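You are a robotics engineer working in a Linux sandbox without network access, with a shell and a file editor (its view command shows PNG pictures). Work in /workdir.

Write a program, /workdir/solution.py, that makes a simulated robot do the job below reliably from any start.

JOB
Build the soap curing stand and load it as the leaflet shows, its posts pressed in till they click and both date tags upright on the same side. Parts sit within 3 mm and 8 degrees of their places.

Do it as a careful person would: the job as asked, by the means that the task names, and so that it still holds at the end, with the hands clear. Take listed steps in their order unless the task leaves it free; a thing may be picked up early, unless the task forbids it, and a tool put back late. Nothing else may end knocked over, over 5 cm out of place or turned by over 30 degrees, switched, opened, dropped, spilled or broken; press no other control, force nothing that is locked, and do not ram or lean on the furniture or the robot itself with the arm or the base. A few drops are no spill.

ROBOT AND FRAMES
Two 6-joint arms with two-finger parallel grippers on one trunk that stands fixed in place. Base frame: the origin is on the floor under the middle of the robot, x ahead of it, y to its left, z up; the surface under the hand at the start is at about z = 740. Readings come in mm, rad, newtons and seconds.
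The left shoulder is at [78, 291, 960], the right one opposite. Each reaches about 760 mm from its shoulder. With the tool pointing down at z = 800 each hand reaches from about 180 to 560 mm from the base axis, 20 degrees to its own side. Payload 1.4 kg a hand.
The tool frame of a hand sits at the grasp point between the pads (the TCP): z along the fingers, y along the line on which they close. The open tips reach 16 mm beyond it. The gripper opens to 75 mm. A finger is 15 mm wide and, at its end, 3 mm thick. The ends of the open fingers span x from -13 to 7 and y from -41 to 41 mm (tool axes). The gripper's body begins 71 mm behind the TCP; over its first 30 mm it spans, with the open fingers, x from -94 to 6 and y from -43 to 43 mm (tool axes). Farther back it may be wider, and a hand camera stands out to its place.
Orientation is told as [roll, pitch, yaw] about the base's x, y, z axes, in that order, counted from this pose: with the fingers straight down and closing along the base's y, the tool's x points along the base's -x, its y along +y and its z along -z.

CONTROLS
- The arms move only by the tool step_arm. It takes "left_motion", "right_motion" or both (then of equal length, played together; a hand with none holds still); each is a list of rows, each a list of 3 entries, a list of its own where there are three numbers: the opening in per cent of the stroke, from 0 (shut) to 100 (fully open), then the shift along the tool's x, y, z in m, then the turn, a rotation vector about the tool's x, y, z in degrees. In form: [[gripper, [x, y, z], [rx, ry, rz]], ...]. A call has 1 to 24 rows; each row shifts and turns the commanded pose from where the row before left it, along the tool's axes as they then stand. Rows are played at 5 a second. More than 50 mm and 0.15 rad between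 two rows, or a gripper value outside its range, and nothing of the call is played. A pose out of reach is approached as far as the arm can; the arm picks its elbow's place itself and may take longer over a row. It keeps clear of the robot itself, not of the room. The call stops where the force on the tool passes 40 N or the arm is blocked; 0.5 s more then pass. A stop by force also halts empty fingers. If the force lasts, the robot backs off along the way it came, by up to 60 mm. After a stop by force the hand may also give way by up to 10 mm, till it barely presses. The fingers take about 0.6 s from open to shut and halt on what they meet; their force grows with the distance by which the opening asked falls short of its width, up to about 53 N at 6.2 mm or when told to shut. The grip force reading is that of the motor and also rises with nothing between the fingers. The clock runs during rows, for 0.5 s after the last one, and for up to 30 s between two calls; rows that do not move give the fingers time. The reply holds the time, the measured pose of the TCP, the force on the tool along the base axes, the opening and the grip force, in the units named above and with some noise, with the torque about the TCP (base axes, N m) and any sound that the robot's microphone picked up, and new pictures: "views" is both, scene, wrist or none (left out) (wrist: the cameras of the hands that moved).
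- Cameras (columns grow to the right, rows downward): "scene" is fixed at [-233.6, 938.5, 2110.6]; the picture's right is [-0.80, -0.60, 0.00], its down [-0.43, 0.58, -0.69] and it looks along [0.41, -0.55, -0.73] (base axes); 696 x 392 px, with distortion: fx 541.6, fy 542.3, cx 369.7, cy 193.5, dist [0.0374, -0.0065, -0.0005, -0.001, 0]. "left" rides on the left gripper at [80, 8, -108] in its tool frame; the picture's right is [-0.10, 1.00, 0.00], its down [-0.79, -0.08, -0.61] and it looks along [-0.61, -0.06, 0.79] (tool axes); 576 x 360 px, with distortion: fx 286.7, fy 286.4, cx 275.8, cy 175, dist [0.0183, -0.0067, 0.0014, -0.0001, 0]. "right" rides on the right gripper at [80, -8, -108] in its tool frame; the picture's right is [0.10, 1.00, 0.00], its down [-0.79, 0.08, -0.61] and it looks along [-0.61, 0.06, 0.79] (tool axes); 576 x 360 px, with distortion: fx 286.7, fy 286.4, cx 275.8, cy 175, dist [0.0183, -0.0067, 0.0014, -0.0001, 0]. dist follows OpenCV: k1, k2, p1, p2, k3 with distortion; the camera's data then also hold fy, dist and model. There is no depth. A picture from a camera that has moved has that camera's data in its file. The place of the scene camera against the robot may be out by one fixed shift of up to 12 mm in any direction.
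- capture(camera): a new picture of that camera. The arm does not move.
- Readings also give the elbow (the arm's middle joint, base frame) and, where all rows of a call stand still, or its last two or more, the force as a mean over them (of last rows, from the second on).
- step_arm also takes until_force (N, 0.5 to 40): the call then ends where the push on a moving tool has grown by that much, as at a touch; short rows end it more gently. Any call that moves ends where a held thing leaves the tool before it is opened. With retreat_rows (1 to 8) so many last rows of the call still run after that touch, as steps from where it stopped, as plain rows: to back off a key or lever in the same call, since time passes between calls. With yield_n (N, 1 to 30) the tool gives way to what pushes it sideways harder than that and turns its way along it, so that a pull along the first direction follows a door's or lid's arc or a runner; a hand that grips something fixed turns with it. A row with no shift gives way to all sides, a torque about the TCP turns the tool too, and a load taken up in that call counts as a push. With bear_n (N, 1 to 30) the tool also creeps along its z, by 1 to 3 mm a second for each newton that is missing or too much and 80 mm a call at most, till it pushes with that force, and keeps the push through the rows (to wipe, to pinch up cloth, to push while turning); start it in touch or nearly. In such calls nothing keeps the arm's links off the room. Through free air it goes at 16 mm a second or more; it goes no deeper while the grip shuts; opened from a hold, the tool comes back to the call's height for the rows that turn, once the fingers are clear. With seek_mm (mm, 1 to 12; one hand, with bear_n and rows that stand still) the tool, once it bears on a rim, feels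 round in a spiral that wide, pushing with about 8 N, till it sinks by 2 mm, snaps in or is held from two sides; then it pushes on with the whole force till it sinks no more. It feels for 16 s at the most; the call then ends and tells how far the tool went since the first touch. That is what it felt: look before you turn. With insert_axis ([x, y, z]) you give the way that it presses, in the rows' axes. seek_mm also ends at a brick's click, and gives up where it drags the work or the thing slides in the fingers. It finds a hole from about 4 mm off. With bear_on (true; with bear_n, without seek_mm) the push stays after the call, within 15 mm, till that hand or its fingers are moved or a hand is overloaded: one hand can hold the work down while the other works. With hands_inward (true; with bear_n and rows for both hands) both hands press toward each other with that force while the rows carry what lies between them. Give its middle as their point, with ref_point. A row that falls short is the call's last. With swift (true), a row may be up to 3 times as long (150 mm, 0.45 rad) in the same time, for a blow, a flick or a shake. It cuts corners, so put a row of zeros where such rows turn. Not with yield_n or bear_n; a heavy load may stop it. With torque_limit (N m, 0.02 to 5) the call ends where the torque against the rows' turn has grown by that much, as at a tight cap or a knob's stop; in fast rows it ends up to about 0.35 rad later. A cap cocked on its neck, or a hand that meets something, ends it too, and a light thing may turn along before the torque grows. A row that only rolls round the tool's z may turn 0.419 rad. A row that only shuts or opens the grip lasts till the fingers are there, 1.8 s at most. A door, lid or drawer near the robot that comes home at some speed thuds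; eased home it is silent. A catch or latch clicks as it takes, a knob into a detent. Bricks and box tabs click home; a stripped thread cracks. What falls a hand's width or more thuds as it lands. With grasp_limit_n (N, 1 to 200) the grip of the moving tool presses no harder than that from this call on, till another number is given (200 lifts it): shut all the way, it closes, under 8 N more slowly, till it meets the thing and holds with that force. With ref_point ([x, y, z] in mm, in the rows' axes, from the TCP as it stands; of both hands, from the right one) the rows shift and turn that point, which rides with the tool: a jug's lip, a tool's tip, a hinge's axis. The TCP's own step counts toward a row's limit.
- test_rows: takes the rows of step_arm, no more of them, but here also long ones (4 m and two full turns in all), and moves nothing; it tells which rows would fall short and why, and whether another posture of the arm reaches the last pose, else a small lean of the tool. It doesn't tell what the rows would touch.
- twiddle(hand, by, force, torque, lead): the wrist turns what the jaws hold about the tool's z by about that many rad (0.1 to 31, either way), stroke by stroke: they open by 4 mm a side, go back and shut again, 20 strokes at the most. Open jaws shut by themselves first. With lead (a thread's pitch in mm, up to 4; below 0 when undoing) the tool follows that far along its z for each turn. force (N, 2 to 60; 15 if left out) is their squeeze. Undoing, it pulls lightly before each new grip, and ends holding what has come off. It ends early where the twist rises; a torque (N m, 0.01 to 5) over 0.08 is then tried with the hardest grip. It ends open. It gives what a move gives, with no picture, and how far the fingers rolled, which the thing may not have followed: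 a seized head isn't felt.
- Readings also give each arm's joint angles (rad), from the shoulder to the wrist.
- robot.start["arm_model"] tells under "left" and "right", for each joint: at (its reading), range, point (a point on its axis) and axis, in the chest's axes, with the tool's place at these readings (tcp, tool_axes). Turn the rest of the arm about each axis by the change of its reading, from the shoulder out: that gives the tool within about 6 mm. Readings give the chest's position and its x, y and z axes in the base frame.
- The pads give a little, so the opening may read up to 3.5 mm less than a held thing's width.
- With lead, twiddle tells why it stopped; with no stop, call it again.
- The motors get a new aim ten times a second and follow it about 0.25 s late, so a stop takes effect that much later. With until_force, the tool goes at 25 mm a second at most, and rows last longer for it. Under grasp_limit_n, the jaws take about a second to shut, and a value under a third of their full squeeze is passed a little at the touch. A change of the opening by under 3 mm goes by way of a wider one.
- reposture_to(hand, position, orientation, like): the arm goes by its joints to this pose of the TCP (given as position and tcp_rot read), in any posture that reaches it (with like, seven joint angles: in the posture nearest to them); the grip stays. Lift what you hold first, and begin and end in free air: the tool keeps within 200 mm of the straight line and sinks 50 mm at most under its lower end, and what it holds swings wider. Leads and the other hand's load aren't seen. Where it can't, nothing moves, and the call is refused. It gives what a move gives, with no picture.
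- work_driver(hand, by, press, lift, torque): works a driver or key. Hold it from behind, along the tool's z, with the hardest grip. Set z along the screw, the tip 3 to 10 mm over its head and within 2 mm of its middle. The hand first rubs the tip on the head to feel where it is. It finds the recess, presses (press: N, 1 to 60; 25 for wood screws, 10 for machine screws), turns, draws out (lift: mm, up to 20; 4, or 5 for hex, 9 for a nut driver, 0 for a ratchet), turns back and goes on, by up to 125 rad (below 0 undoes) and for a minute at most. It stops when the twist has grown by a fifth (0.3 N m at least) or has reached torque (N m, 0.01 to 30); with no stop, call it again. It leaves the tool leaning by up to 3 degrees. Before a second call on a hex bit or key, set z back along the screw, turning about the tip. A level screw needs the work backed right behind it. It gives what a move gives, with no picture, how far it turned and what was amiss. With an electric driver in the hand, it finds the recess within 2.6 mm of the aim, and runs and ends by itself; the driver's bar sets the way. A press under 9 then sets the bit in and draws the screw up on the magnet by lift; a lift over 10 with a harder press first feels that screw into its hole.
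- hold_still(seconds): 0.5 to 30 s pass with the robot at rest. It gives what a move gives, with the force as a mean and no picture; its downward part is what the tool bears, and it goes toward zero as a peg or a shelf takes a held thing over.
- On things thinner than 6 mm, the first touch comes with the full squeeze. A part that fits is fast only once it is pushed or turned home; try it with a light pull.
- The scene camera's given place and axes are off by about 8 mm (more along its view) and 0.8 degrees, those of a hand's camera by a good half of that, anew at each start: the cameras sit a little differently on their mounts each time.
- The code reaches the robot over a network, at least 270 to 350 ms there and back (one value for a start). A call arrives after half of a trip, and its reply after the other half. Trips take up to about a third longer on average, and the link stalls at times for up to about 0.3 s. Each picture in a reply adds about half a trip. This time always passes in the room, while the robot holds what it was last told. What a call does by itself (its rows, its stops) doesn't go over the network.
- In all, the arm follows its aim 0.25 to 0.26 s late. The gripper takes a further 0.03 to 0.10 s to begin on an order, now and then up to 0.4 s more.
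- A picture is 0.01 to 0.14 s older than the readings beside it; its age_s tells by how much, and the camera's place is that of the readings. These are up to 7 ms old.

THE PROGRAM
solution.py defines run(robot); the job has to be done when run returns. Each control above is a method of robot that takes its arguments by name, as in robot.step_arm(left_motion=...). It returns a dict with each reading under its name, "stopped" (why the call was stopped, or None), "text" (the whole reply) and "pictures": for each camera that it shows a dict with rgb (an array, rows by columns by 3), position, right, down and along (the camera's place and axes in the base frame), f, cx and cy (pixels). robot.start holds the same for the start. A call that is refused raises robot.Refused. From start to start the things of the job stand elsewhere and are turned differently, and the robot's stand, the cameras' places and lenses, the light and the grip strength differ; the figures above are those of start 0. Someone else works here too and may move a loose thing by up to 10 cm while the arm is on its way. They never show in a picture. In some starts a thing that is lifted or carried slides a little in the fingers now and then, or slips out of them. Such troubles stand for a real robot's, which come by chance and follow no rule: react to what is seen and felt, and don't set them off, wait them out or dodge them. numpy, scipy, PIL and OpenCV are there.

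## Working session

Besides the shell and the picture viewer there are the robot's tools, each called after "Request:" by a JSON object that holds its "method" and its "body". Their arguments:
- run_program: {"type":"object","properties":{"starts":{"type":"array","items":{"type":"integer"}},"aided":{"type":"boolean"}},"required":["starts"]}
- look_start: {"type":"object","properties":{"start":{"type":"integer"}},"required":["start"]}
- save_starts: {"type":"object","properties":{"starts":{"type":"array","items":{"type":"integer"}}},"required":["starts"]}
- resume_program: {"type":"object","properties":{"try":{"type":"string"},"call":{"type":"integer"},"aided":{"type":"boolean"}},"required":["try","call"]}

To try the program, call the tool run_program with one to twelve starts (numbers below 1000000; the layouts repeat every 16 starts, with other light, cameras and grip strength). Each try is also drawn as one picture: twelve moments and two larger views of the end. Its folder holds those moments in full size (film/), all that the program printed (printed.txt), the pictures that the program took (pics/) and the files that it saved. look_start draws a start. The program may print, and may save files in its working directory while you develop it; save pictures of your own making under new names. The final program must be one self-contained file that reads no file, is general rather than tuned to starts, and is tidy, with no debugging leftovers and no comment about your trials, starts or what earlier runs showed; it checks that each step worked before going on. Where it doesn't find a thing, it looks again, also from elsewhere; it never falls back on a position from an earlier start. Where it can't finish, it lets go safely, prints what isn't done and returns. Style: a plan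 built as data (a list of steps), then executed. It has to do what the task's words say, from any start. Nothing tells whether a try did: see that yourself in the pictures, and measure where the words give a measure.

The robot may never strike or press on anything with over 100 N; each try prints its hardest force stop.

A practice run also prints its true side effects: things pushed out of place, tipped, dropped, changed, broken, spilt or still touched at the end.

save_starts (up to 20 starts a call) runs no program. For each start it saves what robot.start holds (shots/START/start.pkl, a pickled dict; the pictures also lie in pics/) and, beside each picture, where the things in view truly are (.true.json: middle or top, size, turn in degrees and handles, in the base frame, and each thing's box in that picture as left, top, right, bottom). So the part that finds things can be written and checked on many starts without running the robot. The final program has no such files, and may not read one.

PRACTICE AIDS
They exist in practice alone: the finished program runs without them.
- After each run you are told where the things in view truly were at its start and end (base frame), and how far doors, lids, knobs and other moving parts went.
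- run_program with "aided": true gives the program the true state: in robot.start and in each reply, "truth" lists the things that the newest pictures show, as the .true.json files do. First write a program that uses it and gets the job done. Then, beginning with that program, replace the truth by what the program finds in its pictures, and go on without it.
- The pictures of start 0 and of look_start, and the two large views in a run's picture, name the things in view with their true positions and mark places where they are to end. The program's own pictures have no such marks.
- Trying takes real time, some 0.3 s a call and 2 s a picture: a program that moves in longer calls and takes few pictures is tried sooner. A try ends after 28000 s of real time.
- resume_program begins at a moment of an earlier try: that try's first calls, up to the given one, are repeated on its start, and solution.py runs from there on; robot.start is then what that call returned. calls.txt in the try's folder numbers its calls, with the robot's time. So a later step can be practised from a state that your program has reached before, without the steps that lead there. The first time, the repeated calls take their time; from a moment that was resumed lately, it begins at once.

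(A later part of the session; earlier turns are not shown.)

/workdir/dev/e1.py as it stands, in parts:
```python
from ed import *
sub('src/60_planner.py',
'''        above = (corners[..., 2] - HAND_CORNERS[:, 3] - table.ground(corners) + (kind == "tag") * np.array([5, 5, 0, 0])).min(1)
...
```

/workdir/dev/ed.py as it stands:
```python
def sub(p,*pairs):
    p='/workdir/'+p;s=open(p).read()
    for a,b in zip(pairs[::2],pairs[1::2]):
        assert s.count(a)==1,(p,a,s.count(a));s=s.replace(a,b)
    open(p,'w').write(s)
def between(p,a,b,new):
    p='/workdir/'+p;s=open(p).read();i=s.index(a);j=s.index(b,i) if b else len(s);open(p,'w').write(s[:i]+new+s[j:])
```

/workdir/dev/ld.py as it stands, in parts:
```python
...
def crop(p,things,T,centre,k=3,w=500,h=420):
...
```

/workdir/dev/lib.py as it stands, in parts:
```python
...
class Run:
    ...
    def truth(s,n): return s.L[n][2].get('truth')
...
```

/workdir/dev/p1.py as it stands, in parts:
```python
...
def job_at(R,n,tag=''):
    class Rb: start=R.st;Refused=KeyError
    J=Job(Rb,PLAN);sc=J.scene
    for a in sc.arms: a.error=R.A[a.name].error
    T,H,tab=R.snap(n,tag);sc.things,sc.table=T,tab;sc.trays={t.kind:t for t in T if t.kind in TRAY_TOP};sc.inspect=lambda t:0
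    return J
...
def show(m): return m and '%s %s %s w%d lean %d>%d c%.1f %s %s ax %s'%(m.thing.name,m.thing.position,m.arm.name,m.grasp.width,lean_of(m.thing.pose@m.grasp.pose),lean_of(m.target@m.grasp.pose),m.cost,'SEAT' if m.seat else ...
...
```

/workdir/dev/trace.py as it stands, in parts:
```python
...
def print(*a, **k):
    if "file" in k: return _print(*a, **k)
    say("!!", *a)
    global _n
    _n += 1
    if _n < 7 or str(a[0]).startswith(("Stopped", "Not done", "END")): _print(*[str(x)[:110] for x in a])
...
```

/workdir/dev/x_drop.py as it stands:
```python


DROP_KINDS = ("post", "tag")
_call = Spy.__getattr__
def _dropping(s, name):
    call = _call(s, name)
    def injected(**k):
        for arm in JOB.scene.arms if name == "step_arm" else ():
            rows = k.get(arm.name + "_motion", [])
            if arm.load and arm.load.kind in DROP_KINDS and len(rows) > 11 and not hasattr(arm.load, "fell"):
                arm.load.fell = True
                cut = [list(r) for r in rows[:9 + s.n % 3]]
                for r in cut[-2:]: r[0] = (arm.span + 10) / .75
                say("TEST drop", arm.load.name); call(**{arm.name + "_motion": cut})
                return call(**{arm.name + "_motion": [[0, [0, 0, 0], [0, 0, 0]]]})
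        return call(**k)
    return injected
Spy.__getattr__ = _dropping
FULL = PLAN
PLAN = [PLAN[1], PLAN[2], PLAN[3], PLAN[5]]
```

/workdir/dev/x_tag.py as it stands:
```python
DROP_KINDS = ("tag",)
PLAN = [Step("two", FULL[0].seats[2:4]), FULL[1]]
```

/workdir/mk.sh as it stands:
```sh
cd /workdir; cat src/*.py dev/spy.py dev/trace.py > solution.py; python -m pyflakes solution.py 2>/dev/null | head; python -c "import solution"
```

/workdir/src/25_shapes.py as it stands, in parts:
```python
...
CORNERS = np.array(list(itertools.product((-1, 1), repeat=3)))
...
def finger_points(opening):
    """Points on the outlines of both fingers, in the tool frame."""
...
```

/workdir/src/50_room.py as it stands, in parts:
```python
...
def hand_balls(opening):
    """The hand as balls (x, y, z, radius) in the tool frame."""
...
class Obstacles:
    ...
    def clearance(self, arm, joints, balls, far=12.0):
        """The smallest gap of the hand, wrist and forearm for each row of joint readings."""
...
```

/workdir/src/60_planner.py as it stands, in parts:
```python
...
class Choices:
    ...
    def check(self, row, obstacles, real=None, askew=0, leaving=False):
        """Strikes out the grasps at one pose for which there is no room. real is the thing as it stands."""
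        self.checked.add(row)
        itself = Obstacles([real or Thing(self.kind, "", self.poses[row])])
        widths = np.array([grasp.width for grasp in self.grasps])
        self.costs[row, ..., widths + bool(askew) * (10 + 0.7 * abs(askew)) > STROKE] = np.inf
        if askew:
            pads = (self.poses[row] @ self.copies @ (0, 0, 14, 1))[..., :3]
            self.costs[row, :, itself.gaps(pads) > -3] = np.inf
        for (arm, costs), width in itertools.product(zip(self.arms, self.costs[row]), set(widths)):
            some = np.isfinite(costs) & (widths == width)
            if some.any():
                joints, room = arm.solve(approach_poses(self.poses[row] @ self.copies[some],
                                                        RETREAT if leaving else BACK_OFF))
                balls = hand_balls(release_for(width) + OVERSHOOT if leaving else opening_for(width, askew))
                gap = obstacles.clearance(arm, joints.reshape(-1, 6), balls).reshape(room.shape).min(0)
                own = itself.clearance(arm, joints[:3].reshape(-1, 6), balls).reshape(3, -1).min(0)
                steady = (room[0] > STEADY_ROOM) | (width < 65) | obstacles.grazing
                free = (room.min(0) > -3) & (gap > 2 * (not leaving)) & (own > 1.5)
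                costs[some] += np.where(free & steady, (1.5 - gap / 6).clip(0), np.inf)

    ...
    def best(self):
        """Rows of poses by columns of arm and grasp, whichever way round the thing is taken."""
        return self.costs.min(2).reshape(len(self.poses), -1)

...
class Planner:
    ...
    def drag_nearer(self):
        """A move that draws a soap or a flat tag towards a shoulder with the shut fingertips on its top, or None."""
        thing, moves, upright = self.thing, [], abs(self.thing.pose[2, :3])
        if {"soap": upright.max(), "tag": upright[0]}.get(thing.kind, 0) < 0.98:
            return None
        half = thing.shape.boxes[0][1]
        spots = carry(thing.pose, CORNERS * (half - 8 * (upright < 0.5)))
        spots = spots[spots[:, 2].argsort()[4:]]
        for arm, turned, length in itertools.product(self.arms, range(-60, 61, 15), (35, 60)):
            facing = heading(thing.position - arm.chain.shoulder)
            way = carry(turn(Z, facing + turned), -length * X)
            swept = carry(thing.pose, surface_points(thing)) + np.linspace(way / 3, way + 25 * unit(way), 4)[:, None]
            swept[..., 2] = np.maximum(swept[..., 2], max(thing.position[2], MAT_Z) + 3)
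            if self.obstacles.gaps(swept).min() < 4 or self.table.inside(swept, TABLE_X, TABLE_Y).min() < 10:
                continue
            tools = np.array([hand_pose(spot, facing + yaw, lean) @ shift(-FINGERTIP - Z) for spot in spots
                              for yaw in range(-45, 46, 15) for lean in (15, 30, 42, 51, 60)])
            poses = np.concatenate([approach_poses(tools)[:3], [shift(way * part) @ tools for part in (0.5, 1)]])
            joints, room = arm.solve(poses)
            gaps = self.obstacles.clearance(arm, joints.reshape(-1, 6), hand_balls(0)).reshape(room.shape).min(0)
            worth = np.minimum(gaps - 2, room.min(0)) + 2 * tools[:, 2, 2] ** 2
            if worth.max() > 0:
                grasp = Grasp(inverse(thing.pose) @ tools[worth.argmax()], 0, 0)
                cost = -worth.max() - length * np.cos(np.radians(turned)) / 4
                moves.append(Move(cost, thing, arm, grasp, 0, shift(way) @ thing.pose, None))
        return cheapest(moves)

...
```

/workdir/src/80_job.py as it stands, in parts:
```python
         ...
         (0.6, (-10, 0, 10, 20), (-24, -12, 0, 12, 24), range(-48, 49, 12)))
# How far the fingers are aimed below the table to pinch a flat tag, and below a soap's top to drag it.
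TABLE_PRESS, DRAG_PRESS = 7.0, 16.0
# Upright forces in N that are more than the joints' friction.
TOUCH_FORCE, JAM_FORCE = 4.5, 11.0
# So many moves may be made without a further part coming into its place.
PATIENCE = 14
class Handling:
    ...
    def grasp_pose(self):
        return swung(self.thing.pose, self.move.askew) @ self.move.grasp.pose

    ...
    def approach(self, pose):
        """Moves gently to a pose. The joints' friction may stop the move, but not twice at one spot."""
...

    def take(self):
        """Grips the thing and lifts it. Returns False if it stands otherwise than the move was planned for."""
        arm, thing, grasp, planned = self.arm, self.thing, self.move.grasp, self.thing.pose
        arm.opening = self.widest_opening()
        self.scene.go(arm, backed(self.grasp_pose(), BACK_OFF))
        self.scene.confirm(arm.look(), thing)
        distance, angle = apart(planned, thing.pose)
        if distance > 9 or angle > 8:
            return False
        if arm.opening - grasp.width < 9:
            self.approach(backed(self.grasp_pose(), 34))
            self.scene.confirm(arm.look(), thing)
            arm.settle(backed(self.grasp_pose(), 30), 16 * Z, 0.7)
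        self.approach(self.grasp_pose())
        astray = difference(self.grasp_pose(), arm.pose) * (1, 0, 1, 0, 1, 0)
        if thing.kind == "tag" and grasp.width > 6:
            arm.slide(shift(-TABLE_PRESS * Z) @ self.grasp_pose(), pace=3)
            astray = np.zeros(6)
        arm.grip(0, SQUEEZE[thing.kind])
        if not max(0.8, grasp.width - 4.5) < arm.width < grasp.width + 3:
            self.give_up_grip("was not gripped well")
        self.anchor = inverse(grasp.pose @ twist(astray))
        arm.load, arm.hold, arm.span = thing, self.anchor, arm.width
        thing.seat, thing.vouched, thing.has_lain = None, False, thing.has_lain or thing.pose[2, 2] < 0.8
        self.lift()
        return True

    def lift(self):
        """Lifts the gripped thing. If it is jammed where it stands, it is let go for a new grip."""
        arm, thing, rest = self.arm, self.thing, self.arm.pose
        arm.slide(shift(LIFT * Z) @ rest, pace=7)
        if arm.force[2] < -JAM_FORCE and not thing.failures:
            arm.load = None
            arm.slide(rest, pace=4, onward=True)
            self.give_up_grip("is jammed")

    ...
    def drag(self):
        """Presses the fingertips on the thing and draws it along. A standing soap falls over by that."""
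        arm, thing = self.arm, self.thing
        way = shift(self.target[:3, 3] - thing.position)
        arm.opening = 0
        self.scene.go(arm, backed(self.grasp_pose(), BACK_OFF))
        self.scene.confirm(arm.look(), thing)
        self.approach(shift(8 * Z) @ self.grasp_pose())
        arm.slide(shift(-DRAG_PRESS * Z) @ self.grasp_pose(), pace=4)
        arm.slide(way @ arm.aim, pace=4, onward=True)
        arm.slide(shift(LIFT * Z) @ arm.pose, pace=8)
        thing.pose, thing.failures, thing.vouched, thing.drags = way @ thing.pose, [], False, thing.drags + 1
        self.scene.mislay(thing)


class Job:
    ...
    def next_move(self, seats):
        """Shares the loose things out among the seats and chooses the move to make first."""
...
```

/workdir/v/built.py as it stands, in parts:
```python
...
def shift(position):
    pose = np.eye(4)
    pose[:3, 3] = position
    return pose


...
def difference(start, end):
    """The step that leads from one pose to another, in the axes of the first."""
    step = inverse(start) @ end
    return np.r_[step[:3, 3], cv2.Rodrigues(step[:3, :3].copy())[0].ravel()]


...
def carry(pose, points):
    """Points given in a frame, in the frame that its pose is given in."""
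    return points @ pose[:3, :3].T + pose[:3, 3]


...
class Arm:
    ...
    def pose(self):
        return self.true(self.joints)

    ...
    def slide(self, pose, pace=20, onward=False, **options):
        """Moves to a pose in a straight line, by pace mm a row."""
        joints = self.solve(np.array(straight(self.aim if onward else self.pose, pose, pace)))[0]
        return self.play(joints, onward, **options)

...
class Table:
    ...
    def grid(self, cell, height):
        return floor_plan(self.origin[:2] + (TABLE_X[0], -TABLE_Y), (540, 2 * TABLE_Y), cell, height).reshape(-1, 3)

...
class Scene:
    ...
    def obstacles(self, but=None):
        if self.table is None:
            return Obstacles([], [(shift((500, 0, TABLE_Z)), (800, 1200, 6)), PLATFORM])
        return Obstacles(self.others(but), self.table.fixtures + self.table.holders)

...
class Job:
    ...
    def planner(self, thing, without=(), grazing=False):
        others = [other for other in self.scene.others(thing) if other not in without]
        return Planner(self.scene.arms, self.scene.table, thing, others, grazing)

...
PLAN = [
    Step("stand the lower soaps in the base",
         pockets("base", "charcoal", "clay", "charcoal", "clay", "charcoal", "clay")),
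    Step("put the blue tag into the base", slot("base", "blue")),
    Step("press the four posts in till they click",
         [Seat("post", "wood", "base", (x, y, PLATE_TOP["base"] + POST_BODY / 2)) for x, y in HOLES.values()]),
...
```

```bash
cd /workdir; awk '/#190 /{f=1} f' runs/025_start58/log.txt | cut -c1-200 | head -130
```

```text
   #190 t466/446/98 r n5  [ 431.2 -342.4  797.9] F [ 0.7  0.4 -1.5] w 47.8 0.0  
   #191 picture right
  confirm blue tag [-1.2 -2.   1.4  0.3 -0.3  0.2] share 0.96 n66
MOVE blue tag [ 447.6 -325.6  748.9] right w40 lean -38>56 askew 0 cost 7.9 SEAT [548.2 -22.6 784. ]
   #192 t476/454/102 r n24  [ 414.1 -336.3  884.3] F [ 0.9 -0.8  1. ] w 61.8 0.1  
   #193 t478/455/102 r n6  [ 421.  -352.8  824.4] F [0.5 0.2 0.8] w 61.8 0.0  
   #194 picture right
  confirm blue tag [ 1.7 -1.1 -0.4 -0.1  0.1 -0. ] share 0.89 n66
   #195 t482/457/102 r n12 until=18 [ 432.9 -336.1  770.2] F [-1.6  0.8  1.9] w 61.8 0.1  
   #196 t484/459/102 r n3  [ 433.6 -336.4  770.4] F [-1.7  0.3  5.7] w 59.9 0.0 stopped in row 3 (right hand): the force on the tool passed its limit at 42 N (the readings are from after the 
   #197 t486/461/102 r n1 grasp=40 [ 433.8 -336.8  771.6] F [ 4.3 -2.7 -0.2] w 36.4 33.3  
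   #198 t488/463/102 r n4  [ 422.4 -334.2  784.5] F [  1.7  -0.1 -16.3] w 35.8 33.1  
   #199 t490/465/102 r n24  [ 429.5 -334.3  922.2] F [ 0.7 -1.1 -0.3] w 13.0 0.0 stopped in row 8 (right hand): the held thing left the tool; the commanded pose is now the measured one thud, thud
!! Trying again: the blue tag slipped out of the fingers
  MISLAY blue tag [ 439.4 -321.9  900.3]
   #200 t493/467/102 r n9  [ 440.2 -335.7  963.5] F [-2.3  1.5 -0.3] w 0.1 42.7  thud, thud
   #201 picture right
   #202 t499/470/102 r n24  [ 430.8 -364.4  957.3] F [ 4.4 -0.3  0.2] w 0.1 43.0  
   #203 t501/470/102 r n3  [ 436.1 -362.8  957. ] F [-1.2  0.2 -1.2] w 0.1 42.9  
   #204 picture right
   #205 t505/473/102 r n17  [ 357.3 -295.1  943.9] F [ 1.8 -0.2  0.8] w 0.1 43.0  
   #206 picture right
  MISLAY charcoal soap [ 551.  -420.7  771.5]
  MISLAY charcoal soap [ 512.1 -321.2  770.7]
  MISLAY orange tag [ 396.3 -283.6  766.8]
  STOCK [('honey ', 2), ('honey ', 1), ('charco', 'L'), ('charco', 'L'), ('orange', 'L'), ('blue t', 'L')]
  FOUND [('blue tag', [425.0, -327.0, 748.0], [-1.0, 0.04, 0.05], False), ('charcoal soap', [534.0, -467.0, 756.0], [-0.0, 1.0, 0.0], False), ('charcoal soap', [493.0, -330.0, 774.0], [-0.03, -0.35, 0
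MOVE blue tag [ 424.8 -326.5  747.8] right w40 lean 17>14 askew 0 cost 15.0 STAGE [ 568.1 -262.6  747.5]
   #207 t519/489/113 r n7  [ 422.1 -320.8  823.5] F [-2.   0.8  0.2] w 50.3 0.1  
   #208 picture right
  confirm blue tag [ 1.7 -2.   0.4  0.7  0.1 -0.4] share 0.91 n66
   #209 t522/492/113 r n12 until=18 [ 430.3 -330.2  765.2] F [-2.3  1.2  3.6] w 50.3 0.1  
   #210 t524/493/113 r n3  [ 430.1 -330.3  763.8] F [-2.3  1.  13.3] w 50.1 0.1  
   #211 t526/495/113 r n1 grasp=40 [ 433.4 -327.5  763.8] F [-0.2 -0.2 14.4] w 38.8 34.1  
   #212 t528/496/113 r n4  [ 429.  -328.   781.5] F [ 0.6 -0.6 -2.4] w 38.8 33.9  
   #213 t532/499/113 r n19  [ 574.1 -264.7  798. ] F [ 1.2 -0.8  0.7] w 38.8 33.7  
   #214 picture right
  load [-2.6  0.4  0.4  0.5  0.3 -0.6] share 0.72 n78 rel [-1.8 -1.6 31.2  0.2  0.  -0.9]
   #215 t535/503/113 r n7  [ 573.9 -264.5  774.2] F [-1.  -0.5  1.6] w 38.8 33.8  
  sunk to 3 [-1.7 -1.6  7.4  0.3 -0.1 -0.9]
   #216 t536/503/113 r n2  [ 573.8 -264.4  768.7] F [-0.4 -0.2  0.8] w 38.8 33.8  
  sunk to -3 [-1.8 -1.5  1.9  0.3  0.  -0.9]
   #217 t537/504/113 r n1  [ 573.9 -264.   769.3] F [-0.6 -0.8 -0.5] w 38.8 33.5  
  sunk to -0 [-1.7 -1.1  2.5  0.3 -0.1 -0.7]
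   #218 t538/505/113 r n1  [ 573.9 -264.   769.2] F [-0.3  0.1  0.4] w 47.7 0.0  
   #219 t540/507/113 r n5  [ 568.6 -264.   802.7] F [ 1.2  0.2 -2. ] w 47.7 0.0  
   #220 picture right
  confirm blue tag [-0.9  0.1  0.7 -0.  -0.4 -1.7] share 0.95 n66
MOVE blue tag [ 565.5 -263.6  748.2] right w40 lean -37>56 askew 0 cost 7.3 SEAT [548.2 -22.6 784. ]
   #221 t561/532/128 r n24  [ 550.  -278.5  872.1] F [ 2.7 -0.9  1.1] w 50.0 0.0  
   #222 t565/534/128 r n16  [ 562.9 -299.5  824.5] F [-4.4  1.3  1.1] w 50.0 0.0  
   #223 picture right
  confirm blue tag [ 1.6 -2.1 -0.1 -0.1 -0.  -0.4] share 0.91 n66
   #224 t569/537/128 r n13 until=18 [ 565.3 -283.8  767.1] F [-0.7  0.2  0.7] w 50.0 0.1  
   #225 t571/538/128 r n3  [ 565.8 -281.9  765.3] F [ 1.8 -4.5  8.1] w 50.0 0.0  
   #226 t572/540/128 r n1 grasp=40 [ 565.1 -281.7  764.8] F [-6.5 -0.6  7.5] w 38.8 37.2  
   #227 t574/542/128 r n4  [ 565.  -280.5  783.6] F [ 4.2 -0.9 -0.9] w 38.8 36.6  thud
   #228 t580/547/128 r n24  [ 564.4 -175.5  872.9] F [ 5.7  0.4 -0.1] w 38.8 36.9  
   #229 t584/551/128 r n15  [530.6 -15.6 865.7] F [-0.4  0.6  1.8] w 38.8 37.3  
   #230 picture right
  load [-0.3  0.1 -2.6 -0.1  0.2  0. ] share 0.79 n78 rel [ 0.1  2.7 59.3  0.4  0.4  0. ]
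  tray [-20.1 -18.3  -1.5  -0.1   0.2  -2.4]
   #231 t587/554/129 r n6  [509.8 -35.6 854.1] F [ 3.   2.8 -1.9] w 38.8 36.9  
   #232 t588/555/129 r n2  [510.5 -33.7 859. ] F [ 0.3  0.4 -1.8] w 38.8 36.8  
   #233 t590/556/129 r n6  [510.2 -35.9 832.8] F [0.  0.7 0.9] w 38.8 36.5  
   #234 picture right
  tray [-19.5 -17.8  -1.   -0.1   0.3  -2.4]
   #235 t592/558/129 r n3  [511.1 -33.6 820.3] F [-2.4 -1.6  0.8] w 38.8 36.7  
   #236 t593/559/129 r n3  [511.2 -34.3 813.4] F [-3.  -0.9  5.3] w 38.8 37.1  
  sunk to 7 [ 0.9 -0.3  8.8 -0.  -0.3 -0.1]
   #237 t594/560/129 r n2  [510.7 -33.8 807.7] F [-0.5 -0.3  1.8] w 38.8 36.3  
  sunk to 2 [ 0.4  0.2  3.2 -0.1 -0.2  0. ]
   #238 t596/561/129 r n2  [510.7 -33.6 803.8] F [-5.8 -2.4  5.8] w 38.8 36.2  
  sunk to -3 [ 0.5  0.5 -0.6 -0.1 -0.4 -0.1]
   #239 picture right
  tray [-19.  -17.6  -1.3  -0.    0.4  -2.5]
  HOME blue tag -0.3 
   #240 t597/563/129 r n1  [510.7 -33.5 801.1] F [-0.7  0.   1. ] w 47.8 0.1  
   #241 t599/564/129 r n5  [495.2 -31.6 831.4] F [ 2.2  1.  -1.8] w 47.8 0.0  
   #242 picture right
  tray [-20.5 -15.4   0.1   0.    0.2  -2.3]
   #243 t602/566/129 r n8  [467.9 -18.2 943.8] F [5.8 3.3 0.4] w 0.2 5.4  
   #244 picture right
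   #245 t607/569/129 r n16  [507.7 -88.  945.4] F [-5.3 -1.9 -1.4] w 0.2 4.7  
   #246 picture right
  MISLAY base [585.1 -22.6 746. ]
  STOCK [('base', 'L'), ('deck', 0)]
   #247 t612/571/129 r n16  [466.3 -15.9 943.5] F [-5.5 -4.1 -1.7] w 0.2 4.9  
   #248 picture right
   #249 t616/574/129 r n16  [509.  -89.6 944.6] F [0.2 0.1 0. ] w 0.2 5.2  
   #250 picture right
  STOCK [('deck', 0), ('base', 'L')]
   #251 t621/577/129 r n16  [465.4 -16.4 941.4] F [5.4 2.9 0.4] w 0.2 4.9  
   #252 picture right
   #253 t625/579/129 r n15  [508.6 -88.9 943.7] F [-1.9 -0.1 -1.5] w 0.2 4.8  
   #254 picture right
  STOCK [('deck', 0), ('base', 'L')]
   #255 t630/582/129 r n17  [ 253.8 -443.5 1020.9] F [ 2.1 -0.3  1.5] w 0.2 4.4  
!! END calls 255 cpu 129 troubles 6 seated 3
```

```bash
cd /workdir; for s in 48 55; do echo == $s; awk '/TEST drop/{f=1} f' runs/025_start$s/log.txt | grep -v "picture" | cut -c1-150 | tail -48; done
```

```text
== 48
   #105 t260/272/66 r n2  [ 431.5 -463.4  763.7] F [1.1 0.7 1.1] w 39.2 36.6  
  sunk to -3 [-1.9 -2.1  1.8 -0.7  0.6  0. ]
   #106 t261/273/66 r n1  [ 431.1 -462.7  763.7] F [ 0.6  0.  -0.4] w 39.2 37.4  
  sunk to -0 [-2.3 -1.4  1.8 -0.6  0.7  0. ]
   #107 t263/274/66 r n1  [ 431.2 -462.7  763.8] F [ 0.3  0.7 -0.8] w 48.0 0.1  
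   #108 t264/275/66 r n5  [ 427.5 -462.2  799.1] F [-0.1  0.1 -1.9] w 48.0 0.1  
  confirm blue tag [-0.4 -0.4  1.   0.1 -0.1  0.5] share 0.84 n66
MOVE blue tag [ 426.5 -463.8  748.5] right w40 lean -37>56 askew 0 cost 6.6 SEAT [497.4 -71.9 784. ]
   #110 t292/312/90 r n16  [ 426.9 -428.8  820.2] F [-0.6  0.1  0.4] w 61.8 0.1  
  confirm blue tag [2.6 2.  0.1 0.1 0.  0.2] share 0.90 n66
   #112 t296/314/90 r n12 until=18 [ 428.2 -446.6  763.9] F [-1.6 -0.7  1.8] w 61.8 0.1  
   #113 t298/315/90 r n3  [ 430.1 -448.3  762.5] F [-6.1  1.3 12.5] w 61.6 0.0  
   #114 t299/318/90 r n1 grasp=40 [ 432.2 -448.5  762.8] F [-4.7  2.4 11.7] w 38.7 37.3  
   #115 t301/319/90 r n4  [ 431.3 -449.2  783. ] F [ 2.8  0.6 -1.1] w 38.7 36.3  
   #116 t307/323/90 r n24  [ 421.8 -195.4  944.7] F [ 1.3  1.1 -0.5] w 38.7 36.8  
   #117 t310/326/90 r n10  [482.1 -71.7 857.6] F [-2.  -1.5  0.9] w 38.7 37.2  
  load [-0.1  0.3 -1.6  0.1 -0.   0.1] share 0.82 n60 rel [-1.4 -0.7 60.7  0.5  0.3 -0.3]
  tray [ 0.3 -0.5 -1.5  0.4  0.7 -0.2]
   #119 t311/328/90 r n2  [484.2 -71.6 850.4] F [-0.3  0.   1.3] w 38.7 36.4  
   #120 t314/329/90 r n6  [483.7 -73.2 822.8] F [0.3 0.1 1.4] w 38.7 36.3  
  tray [ 1.1 -0.1 -1.2  0.4  0.7 -0.3]
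   #122 t315/331/90 r n3  [485.3 -71.4 811.5] F [-0.4  0.3  1.2] w 38.7 36.6  
   #123 t317/333/90 r n3  [485.5 -72.  805.7] F [-4.8 -1.5  7.9] w 38.7 36.8  
  sunk to 7 [ 1.3 -0.3  9.7 -0.3 -0.5 -0. ]
   #124 t318/334/90 r n2  [487.6 -71.1 804.3] F [-6.7 -2.7  8.7] w 38.7 37.3  
  sunk to 2 [ 3.7  0.6  8.6 -0.  -1.6 -0.3]
  tray [ 0.9  0.5 -2.5  0.5  0.9 -0.3]
  PECK blue tag 9.9 
   #126 t320/337/90 r n4  [485.1 -72.2 810.2] F [ 2.4  1.2 -2.4] w 38.7 37.0  
  sunk to 16 [ 0.8 -1.1 15.4 -0.4 -0.7  0.1]
   #127 t321/338/90 r n1  [483.8 -71.4 809. ] F [-0.6  0.3 -2.8] w 38.7 37.0  
   #128 t323/339/90 r n3  [485.9 -69.7 805.3] F [ 0.7 -1.1  1.8] w 38.7 37.0  
  sunk to 7 [ 1.5  1.6 10.4  0.3 -0.3  0. ]
   #129 t324/340/90 r n2  [485.9 -69.3 801.8] F [0.9 0.  1.6] w 38.7 37.1  
  sunk to 2 [ 1.6  2.   7.   0.3 -0.4  0. ]
  tray [ 0.1  2.  -1.3  0.5  0.9 -0.3]
   #131 t326/343/90 r n2  [486.2 -69.6 797. ] F [-2.4 -0.9  0.9] w 38.7 37.5  
  sunk to -3 [ 2.9  0.2  1.1  0.3 -0.4 -0.1]
  tray [ 0.4  1.8 -1.   0.5  0.9 -0.3]
  HOME blue tag 0.7 
   #133 t328/345/90 r n1  [486.  -70.5 796. ] F [-0.6  0.2  0.6] w 47.7 0.1  
   #134 t330/347/90 r n5  [468.5 -68.6 825.2] F [ 1.8  0.7 -1.9] w 47.7 0.0  
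  tray [ 0.   2.5 -0.4  0.5  0.9 -0.1]
   #136 t333/349/90 r n10  [ 429.5 -109.   939.9] F [ 1.2  0.8 -0.7] w 0.1 0.0  
   #138 t337/351/90 r n11  [428.6 -27.2 940.9] F [-3.1 -2.7 -0.6] w 0.1 0.0  
  STOCK [('base', 0), ('deck', 2), ('honey ', 1), ('clay s', 'S'), ('clay s', 1), ('charco', 'S'), ('blue t', 'S')]
   #140 t342/353/90 r n17  [ 249.1 -439.3 1022.6] F [1.5 0.2 0.6] w 0.1 0.0  
!! END calls 140 cpu 90 troubles 1 seated 3
== 55
TEST drop blue tag
   #84 t188/186/27 r n11  [ 356.5 -402.4  889.2] F [-1.6 -0.1 -1.3] w 12.1 0.0  thud
   #85 t189/187/27 r n1  [ 356.4 -402.4  889.3] F [-1.7  1.2 -0.4] w 0.0 8.1  
!! Trying again: the blue tag slipped out of the fingers
  MISLAY blue tag [ 357.4 -409.7  867.9]
   #86 t192/189/27 r n12  [ 359.5 -419.4  962.6] F [-1.2  0.9 -0.6] w 0.0 7.1  
   #88 t196/192/27 r n15  [ 279.3 -375.7  938. ] F [ 0.3 -1.6  0.6] w 0.0 7.4  
   #90 t200/194/27 r n11  [ 294.5 -465.5  939.6] F [-1.6  2.2  0.1] w 0.0 7.7  
  STOCK [('deck', 3), ('honey ', 0), ('honey ', 2), ('honey ', 1), ('charco', 1), ('orange', 1), ('blue t', 'L')]
  FOUND [('blue tag', [344.0, -431.0, 767.0], [-0.01, 0.0, 1.0], False)] lost []
MOVE blue tag [ 343.8 -430.9  767.3] right w3 lean 24>25 askew 0 cost 0.5 SEAT [ 448.4 -123.9  784. ]
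   #92 t206/201/29 r n15  [ 340.5 -415.5  840.9] F [ 0.3 -0.9  0.5] w 24.9 0.0  
  confirm blue tag [ 1.1 -0.2  0.4 -0.  -0.  -0.1] share 0.90 n66
   #94 t210/203/29 r n12 until=18 [ 346.  -424.7  784.6] F [-0.9  0.   1.9] w 24.9 0.0  
   #95 t212/204/29 r n1 grasp=40 [ 345.8 -425.   784.1] F [ 0.7 -0.1  0.3] w 2.2 33.3  
   #96 t214/206/29 r n4  [ 346.5 -426.4  808.8] F [ 1.   0.5 -1.4] w 2.2 33.1  
   #97 t220/211/29 r n24  [ 446.  -183.2  883.9] F [-4.1 -0.9 -0.7] w 2.2 33.4  
   #98 t222/213/29 r n5  [ 448.4 -132.1  863.2] F [ 0.8 -0.8  0.8] w 2.2 33.7  
  load [-0.3  0.2  0.5 -0.2  0.4 -0.3] share 0.92 n49 rel [ 2.5 -1.8 60.4 -0.7  0.5 -0.8]
  tray [-0.5  3.2 -0.2  0.2 -0.   0.2]
   #100 t224/219/29 r n2  [ 445.6 -128.9  855.2] F [ 2.5  0.6 -0.6] w 2.2 33.5  
   #101 t226/220/29 r n6  [ 444.2 -127.4  830.8] F [-0.4  0.3  1.3] w 2.2 33.4  
  tray [-0.1  3.  -0.9  0.3 -0.1  0.2]
   #103 t228/222/29 r n3  [ 444.3 -127.8  817.7] F [0.3 0.2 0.4] w 2.2 33.4  
   #104 t229/223/29 r n1  [ 447.1 -128.3  817.6] F [-3.2  0.5 -0.2] w 2.2 33.3  
   #105 t230/224/29 r n1  [ 444.9 -128.9  816.6] F [1.6 0.3 0. ] w 2.2 33.1  
   #106 t231/226/29 r n3  [ 445.8 -129.2  810.3] F [-0.4 -0.2  1. ] w 2.2 33.0  
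  sunk to 7 [ 0.3 -0.6  8.1 -0.1  0.1 -0.2]
   #107 t232/227/29 r n2  [ 445.9 -129.3  805.9] F [ 0.8 -0.1  1.6] w 2.2 33.6  
  sunk to 2 [ 0.4 -0.7  3.7 -0.1  0.1 -0.2]
   #108 t234/229/29 r n2  [ 445.7 -129.3  802.7] F [ 0.  -0.2  7.1] w 2.2 33.1  
  sunk to -3 [ 0.3 -0.6  0.5 -0.1  0.1 -0.2]
  tray [ 0.6  2.5 -1.5  0.3 -0.2  0.1]
  HOME blue tag 1.1 
   #110 t236/231/29 r n1  [ 444.8 -129.6  800.9] F [-0.8 -0.6  2.5] w 8.6 0.1  
   #111 t237/232/29 r n5  [ 446.1 -139.   832.2] F [ 1.7  0.8 -0.9] w 8.6 0.1  
  tray [ 1.5 -0.6 -0.5  0.7 -0.2  0. ]
   #113 t244/237/30 r n24  [430.3 -88.6 956.8] F [-3.7 -2.2 -1.1] w 0.0 41.6  
   #114 t245/237/30 r n2  [432.1 -88.7 956.2] F [ 0.6 -0.6  0.5] w 0.0 41.6  
   #116 t250/240/30 r n20  [ 419.6 -148.8  954. ] F [4.8 1.4 0.4] w 0.0 41.9  
  STOCK [('base', 0), ('deck', 3), ('clay s', 'S'), ('charco', 'S'), ('blue t', 'S')]
   #118 t254/243/30 r n12  [ 251.8 -442.5 1020.7] F [ 1.6 -1.4  1.2] w 0.0 41.7  
!! END calls 118 cpu 30 troubles 1 seated 3
```

```bash
cd /workdir; awk '/TEST drop/{f=1} f' runs/025_start53/log.txt | grep -v "#" | cut -c1-200 | head -12; cd dev; cat > p3.py <<'EOF'
from p1 import *
R=Run('025_start53');n=[x[0] for x in R.S if x[1]=='stock'][2]
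J=job_at(R,n,'stock');sc=J.scene
t=[t for t in sc.things if t.colour=='blue'][0];print(t.pose);print([(u['name'],u['centre'],u['tilt'],u['yaw']) for u in R.truth(n) if 'tag' in u['name']])
print([h[0][:3,3] for h in sc.table.holders])
ims=[]
for m in range(n-6,n+1):
    if R.L[m][0]=='capture': ims.append(crop(R.pic(m),[t],sc.things,t.position,4))
grid(ims,3)
for g in (False,True):
    pl=J.planner(t,grazing=g);b=pl.source.best()[0].reshape(2,-1);print(np.isfinite(b).sum(1))
EOF
timeout 300 python p3.py
```

```text
TEST drop blue tag
!! Trying again: the blue tag slipped out of the fingers
  MISLAY blue tag [ 402.7 -415.8  869.8]
  STOCK [('honey ', 1), ('honey ', 0), ('honey ', 1), ('charco', 0), ('orange', 1), ('blue t', 'L')]
  FOUND [('blue tag', [363.0, -410.0, 765.0], [-0.43, 0.9, 0.01], False)] lost []
  STOCK [('honey ', 1), ('honey ', 2), ('charco', 1), ('orange', 1), ('blue t', 1)]
!! Trying again: the blue tag can't be taken
  STOCK [('honey ', 0), ('honey ', 1), ('charco', 0), ('orange', 0), ('blue t', 0)]
!! Trying again: the blue tag can't be taken
  STOCK [('honey ', 1), ('honey ', 1), ('charco', 0), ('orange', 0), ('blue t', 0)]
!! Trying again: the blue tag can't be taken
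  STOCK [('honey ', 1), ('honey ', 1), ('charco', 0), ('orange', 0), ('blue t', 0)]
[[  -0.89   -0.42   -0.19  362.54]
 [  -0.17   -0.09    0.98 -409.78]
 [  -0.43    0.9     0.01  765.42]
 [   0.      0.      0.      1.  ]]
[('blue date tag', [362.0, -408.0, 765.0], 90, -169.0), ('orange date tag', [348.0, -382.0, 766.0], 2, -90.0)]
[array([347.45, 185.43, 753.2 ]), array([ 348.22, -474.33,  754.  ]), array([ 348.15, -383.3 ,  754.  ])]
[0 0]
[0 0]
```

View /workdir/v/a.png

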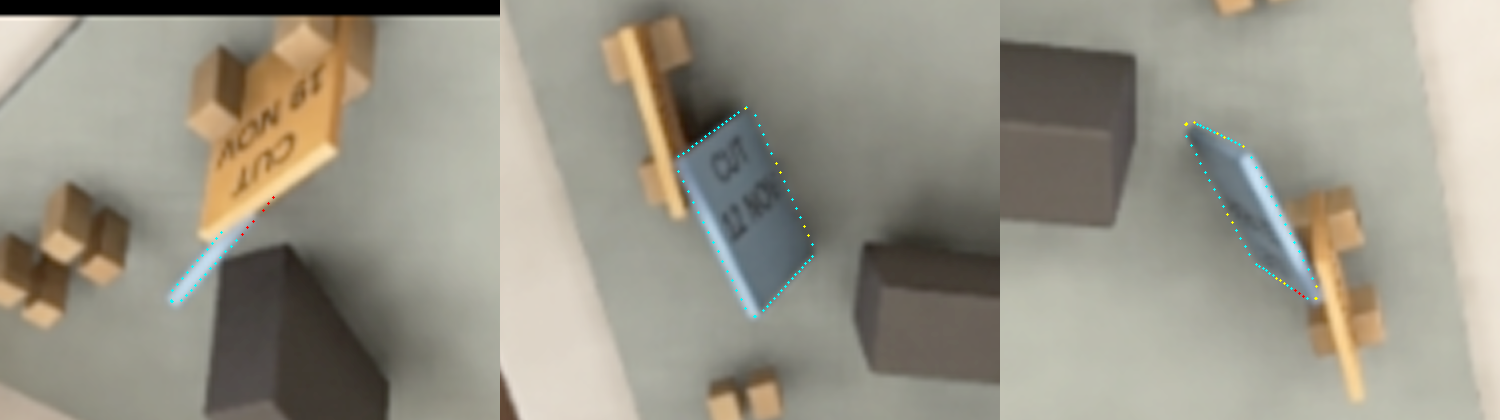

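```bash
cd /workdir/dev; cat > e2.py <<'EOF'
from ed import *
sub('src/60_planner.py',
'''                own = itself.clearance(''','''                shut = obstacles.clearance(arm, joints[0], hand_balls(width)[:len(finger_points(0))])
                own = itself.clearance(''',
'''(gap > 2 * (not leaving)) & (own > 1.5)''','''(np.minimum(gap, shut) > 2 * (not leaving)) & (own > 1.5)''',
'''        """A move that draws a soap or a flat tag towards a shoulder with the shut fingertips on its top, or None."""
        thing, moves, upright = self.thing, [], abs(self.thing.pose[2, :3])
        if {"soap": upright.max(), "tag": upright[0]}.get(thing.kind, 0) < 0.98:
            return None
        half = thing.shape.boxes[0][1]
        spots = carry(thing.pose, CORNERS * (half - 8 * (upright < 0.5)))
        spots = spots[spots[:, 2].argsort()[4:]]
        for arm, turned, length in itertools.product(self.arms, range(-60, 61, 15), (35, 60)):
''','''        """A move that draws a soap or a fallen thing towards a shoulder, or at least into the open, or None.

        The shut fingertips bear on its top.
        """
        thing, moves, upright = self.thing, [], abs(self.thing.pose[2, :3])
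        if thing.kind != "soap" and upright[2] > 0.97:
            return None
        spots = carry(thing.pose, CORNERS * np.maximum(thing.shape.boxes[0][1] - 8 * (upright < upright.max()), 0))
        spots = np.unique(spots[spots[:, 2] > spots[:, 2].max() - 4].round(1), axis=0)
        turns = range(-60, 61, 15) if thing.kind == "soap" else range(-150, 181, 30)
        for arm, turned, length in itertools.product(self.arms, turns, (35, 60)):
''')
sub('src/80_job.py',
'''# How far the fingers are aimed below the table to pinch a flat tag, and below a soap's top to drag it.
TABLE_PRESS, DRAG_PRESS = 7.0, 16.0
# Upright forces in N that are more than the joints' friction.
TOUCH_FORCE, JAM_FORCE = 4.5, 11.0
''','''# Upright forces in N that are more than the joints' friction.
TOUCH_FORCE, JAM_FORCE, DRAG_FORCE = 4.5, 11.0, 16.0
''',
'''        self.approach(self.grasp_pose())
        astray = difference(self.grasp_pose(), arm.pose) * (1, 0, 1, 0, 1, 0)
        if thing.kind == "tag" and grasp.width > 6:
            arm.slide(shift(-TABLE_PRESS * Z) @ self.grasp_pose(), pace=3)
            astray = np.zeros(6)
''','''        if thing.kind == "tag" and grasp.width > 6:
            self.approach(shift(6 * Z) @ self.grasp_pose())
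            arm.slide(shift(3 * Z) @ self.grasp_pose())
            self.bear_down((0, 3, 6, 9), TOUCH_FORCE + 2)
            astray = np.zeros(6)
        else:
            self.approach(self.grasp_pose())
            astray = difference(self.grasp_pose(), arm.pose) * (1, 0, 1, 0, 1, 0)
''',
'''    def take(self):''','''    def bear_down(self, depths, force):
        """Aims the fingers deeper and deeper below the grasp, till they are borne with a force."""
        for depth in depths:
            if self.arm.slide(shift(-depth * Z) @ self.grasp_pose(), pace=3, onward=True) or self.arm.force[2] > force:
                break

    def take(self):''',
'''        if arm.force[2] < -JAM_FORCE and not thing.failures:''','''        if arm.force[2] < -JAM_FORCE and (thing.kind == "tag" or thing.has_lain or not thing.failures):''',
'''        arm.slide(shift(-DRAG_PRESS * Z) @ self.grasp_pose(), pace=4)
''','''        self.bear_down((4, 8, 12, 16), DRAG_FORCE)
''',
'''A standing soap falls over by that.''','''What stands or leans falls over by that.''')
EOF
python e2.py; grep -n "def finger_points" -A8 ../src/25_shapes.py; grep -n "def hand_balls" -A8 ../src/50_room.py | tail -3;  cat >> p3.py <<'EOF'
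m=J.next_move(PLAN[1].seats);print(show(m),m.target[:3,3]-t.position,(t.pose@m.grasp.pose)[:3,3])
EOF
timeout 300 python p3.py | tail -1; grep -h -A14 "MOVE.* w0 " ../runs/02[0-4]*/log.txt | cut -c1-130 | grep -v "picture\|confirm" | head -50
```

```text
92:def finger_points(opening):
93-    """Points on the outlines of both fingers, in the tool frame."""
94-    points = []
95-    for z, thickness in ((16, 2.5), (6, 3.5), (-4, 5), (-15, 6.7), (-27, 12), (-40, 18), (-53, 24), (-71, 24)):
96-        far = -7 - (16 - z)
97-        for x in np.linspace(7.5, far, 2 + int((16 - z) / 17)):
98-            points += [(x, side * (opening / 2 + out), z) for side in (-1, 1) for out in (0, thickness)]
99-    return np.array(points)
100-
9-    return np.vstack([np.c_[fingers, np.zeros(len(fingers))], body, motor, camera])
10-
11-
blue tag [ 362.54 -409.78  765.42] right w0 lean 15>15 c-11.9 STAGE [ 383.   -353.38  765.42] ax [-0.19  0.98  0.01] [20.47 56.4   0.  ] [ 357.97 -426.65  798.57]
MOVE charcoal soap [ 771.5 -332.3  762.7] right w0 lean 60>60 askew 0 cost -23.5 STAGE [ 721.  -300.   762.7]
   #634 t952/975/60 r n24  [ 732.3 -356.5  867.9] F [ 0.5 -0.2  1.1] w 0.0 0.1  
   #635 t953/976/60 r n1  [ 731.7 -356.5  857.7] F [ 0.1 -0.1  1.1] w 0.0 0.0  
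   #637 t956/979/60 r n12 until=18 [ 762.8 -359.2  810. ] F [-7.9  0.3  1.1] w 0.0 0.1  
   #638 t958/980/60 r n4  [ 762.5 -359.7  799.6] F [-5.3 -0.2  3.5] w 0.0 0.0  
   #639 t962/982/60 r n15  [ 708.2 -327.2  785.1] F [-3.   0.7 -0.6] w 0.0 0.0  
   #640 t964/983/60 r n4  [ 710.1 -326.3  812. ] F [ 1.2 -1.7 -1.1] w 0.0 0.0  
  MISLAY charcoal soap [ 721.  -300.   762.7]
   #641 t966/985/60 r n8  [ 611.7 -233.2  911.2] F [ 3.9  2.  -0.4] w 0.0 0.1  
   #643 t969/987/60 r n9  [ 595.9 -335.8  911.2] F [4.9 0.3 0.5] w 0.0 0.0  
   #645 t972/989/60 r n5  [ 613.3 -364.3  915.2] F [ 2.6 -1.2  1.7] w 0.0 0.0  
--
MOVE charcoal soap [ 772.2 -333.3  763.1] right w0 lean 60>60 askew 0 cost -23.5 STAGE [ 721.7 -300.9  763.1]
   #647 t982/1002/67 r n8  [ 731.7 -357.1  851. ] F [-1.5  0.   1.6] w 0.0 0.0  
   #649 t986/1005/67 r n11 until=18 [ 761.8 -357.5  809.7] F [-8.2  0.9  1.5] w 0.0 0.1  
   #650 t988/1006/67 r n5  [ 764.9 -357.5  799.6] F [-7.   1.1  3.3] w 0.0 0.0  
   #651 t992/1008/67 r n15  [ 706.2 -327.1  786.1] F [ 1.2  0.2 -0.9] w 0.0 0.0  
   #652 t994/1009/67 r n4  [ 707.8 -326.6  814.1] F [ 3.5  0.3 -3.4] w 0.0 0.1  
  MISLAY charcoal soap [ 720.4 -299.2  761.2]
   #653 t996/1011/67 r n7  [ 599.7 -262.9  908.5] F [ 2.2  0.7 -1.1] w 0.0 0.0  
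   #655 t999/1013/67 r n9  [ 610.1 -366.5  916.1] F [-5.9  1.1 -0.8] w 0.0 0.1  
   #657 t1002/1015/67 r n7  [ 593.7 -299.3  908.3] F [ 4.  -0.4  0.6] w 0.0 0.0  
--
MOVE charcoal soap [ 772.2 -332.3  762.6] right w0 lean 60>60 askew 0 cost -23.5 STAGE [ 721.7 -300.   762.6]
   #659 t1012/1028/75 r n7  [ 733.5 -357.5  853.8] F [ 2.7 -0.8  1. ] w 0.0 0.1  
  MISLAY charcoal soap [ 772.2 -332.3  762.6]
!! Trying again: the charcoal soap is not seen in its place
   #661 t1015/1030/75 r n6  [ 646.8 -327.1  908.9] F [ 5.5 -0.8 -1. ] w 0.0 0.0  
   #663 t1017/1032/75 r n5  [ 605.8 -279.9  962.5] F [-3.6 -1.4 -1.7] w 0.0 0.1  
   #665 t1020/1034/75 r n7  [ 601.3 -369.5  964.2] F [-4.9  1.5 -2.2] w 0.0 0.1  
  STOCK [('charco', 1)]
  FOUND [] lost []
MOVE charcoal soap [ 771.5 -332.2  762.1] right w0 lean 60>60 askew 0 cost -23.5 STAGE [ 720.9 -299.9  762.1]
   #667 t1029/1045/82 r n7  [ 730.9 -355.8  850.9] F [-6.1  0.   1. ] w 0.0 0.2  
   #669 t1033/1048/82 r n11 until=18 [ 762.  -358.5  810.8] F [-7.4 -0.1  1.8] w 0.0 0.1  
   #670 t1035/1049/82 r n5  [ 765.9 -358.4  799.3] F [-5.7 -0.4  3.2] w 0.0 0.1  
   #671 t1039/1051/82 r n15  [ 708.3 -323.3  785.1] F [ 5.   0.3 -1.8] w 0.0 0.0  
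   #672 t1040/1052/82 r n4  [ 709.6 -322.7  813.1] F [ 6.3 -0.3 -2.4] w 0.0 0.0  
  MISLAY charcoal soap [ 720.4 -299.4  761.1]
   #673 t1043/1054/82 r n8  [ 613.4 -235.6  911.6] F [4.1 0.8 0.4] w 0.0 0.1  
   #675 t1046/1056/82 r n9  [ 596.3 -332.5  910.8] F [-1.2  0.6  0.1] w 0.0 0.2  
   #677 t1048/1058/82 r n5  [ 611.7 -365.   912.3] F [-3.9  0.7 -0.8] w 0.0 0.0  
--
MOVE charcoal soap [ 772.1 -333.5  762.8] right w0 lean 60>60 askew 0 cost -23.5 STAGE [ 721.6 -301.1  762.8]
   #679 t1059/1071/90 r n8  [ 731.8 -356.6  850.4] F [-6.5  0.5  0.5] w 0.0 0.1  
   #681 t1063/1073/90 r n11 until=18 [ 760.8 -357.7  810.1] F [ 2.4 -0.7 -0.4] w 0.0 0.0  
   #682 t1065/1074/90 r n5  [ 766.  -359.   799.7] F [-6.2  0.1  2.5] w 0.0 0.1  
   #683 t1069/1079/90 r n15  [ 707.8 -327.   786.1] F [ 4.7 -0.1 -1.6] w 0.0 0.2  
   #684 t1070/1080/90 r n4  [ 710.  -327.7  813.3] F [ 3.3 -0.1 -1.7] w 0.0 0.0  
  MISLAY charcoal soap [ 720.2 -299.3  761.1]
```

```bash
cd /workdir/dev; python - <<'EOF'
from ed import *
sub('src/60_planner.py','hand_balls(width)[:len(finger_points(0))]','hand_balls(width)')
sub('src/80_job.py','(4, 8, 12, 16), DRAG_FORCE','(4, 8, 12, 17, 23), DRAG_FORCE')
EOF
cd ..; sh mk.sh; cat dev/x_drop.py dev/x_tag.py >> solution.py
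```

```text
(no output)
```

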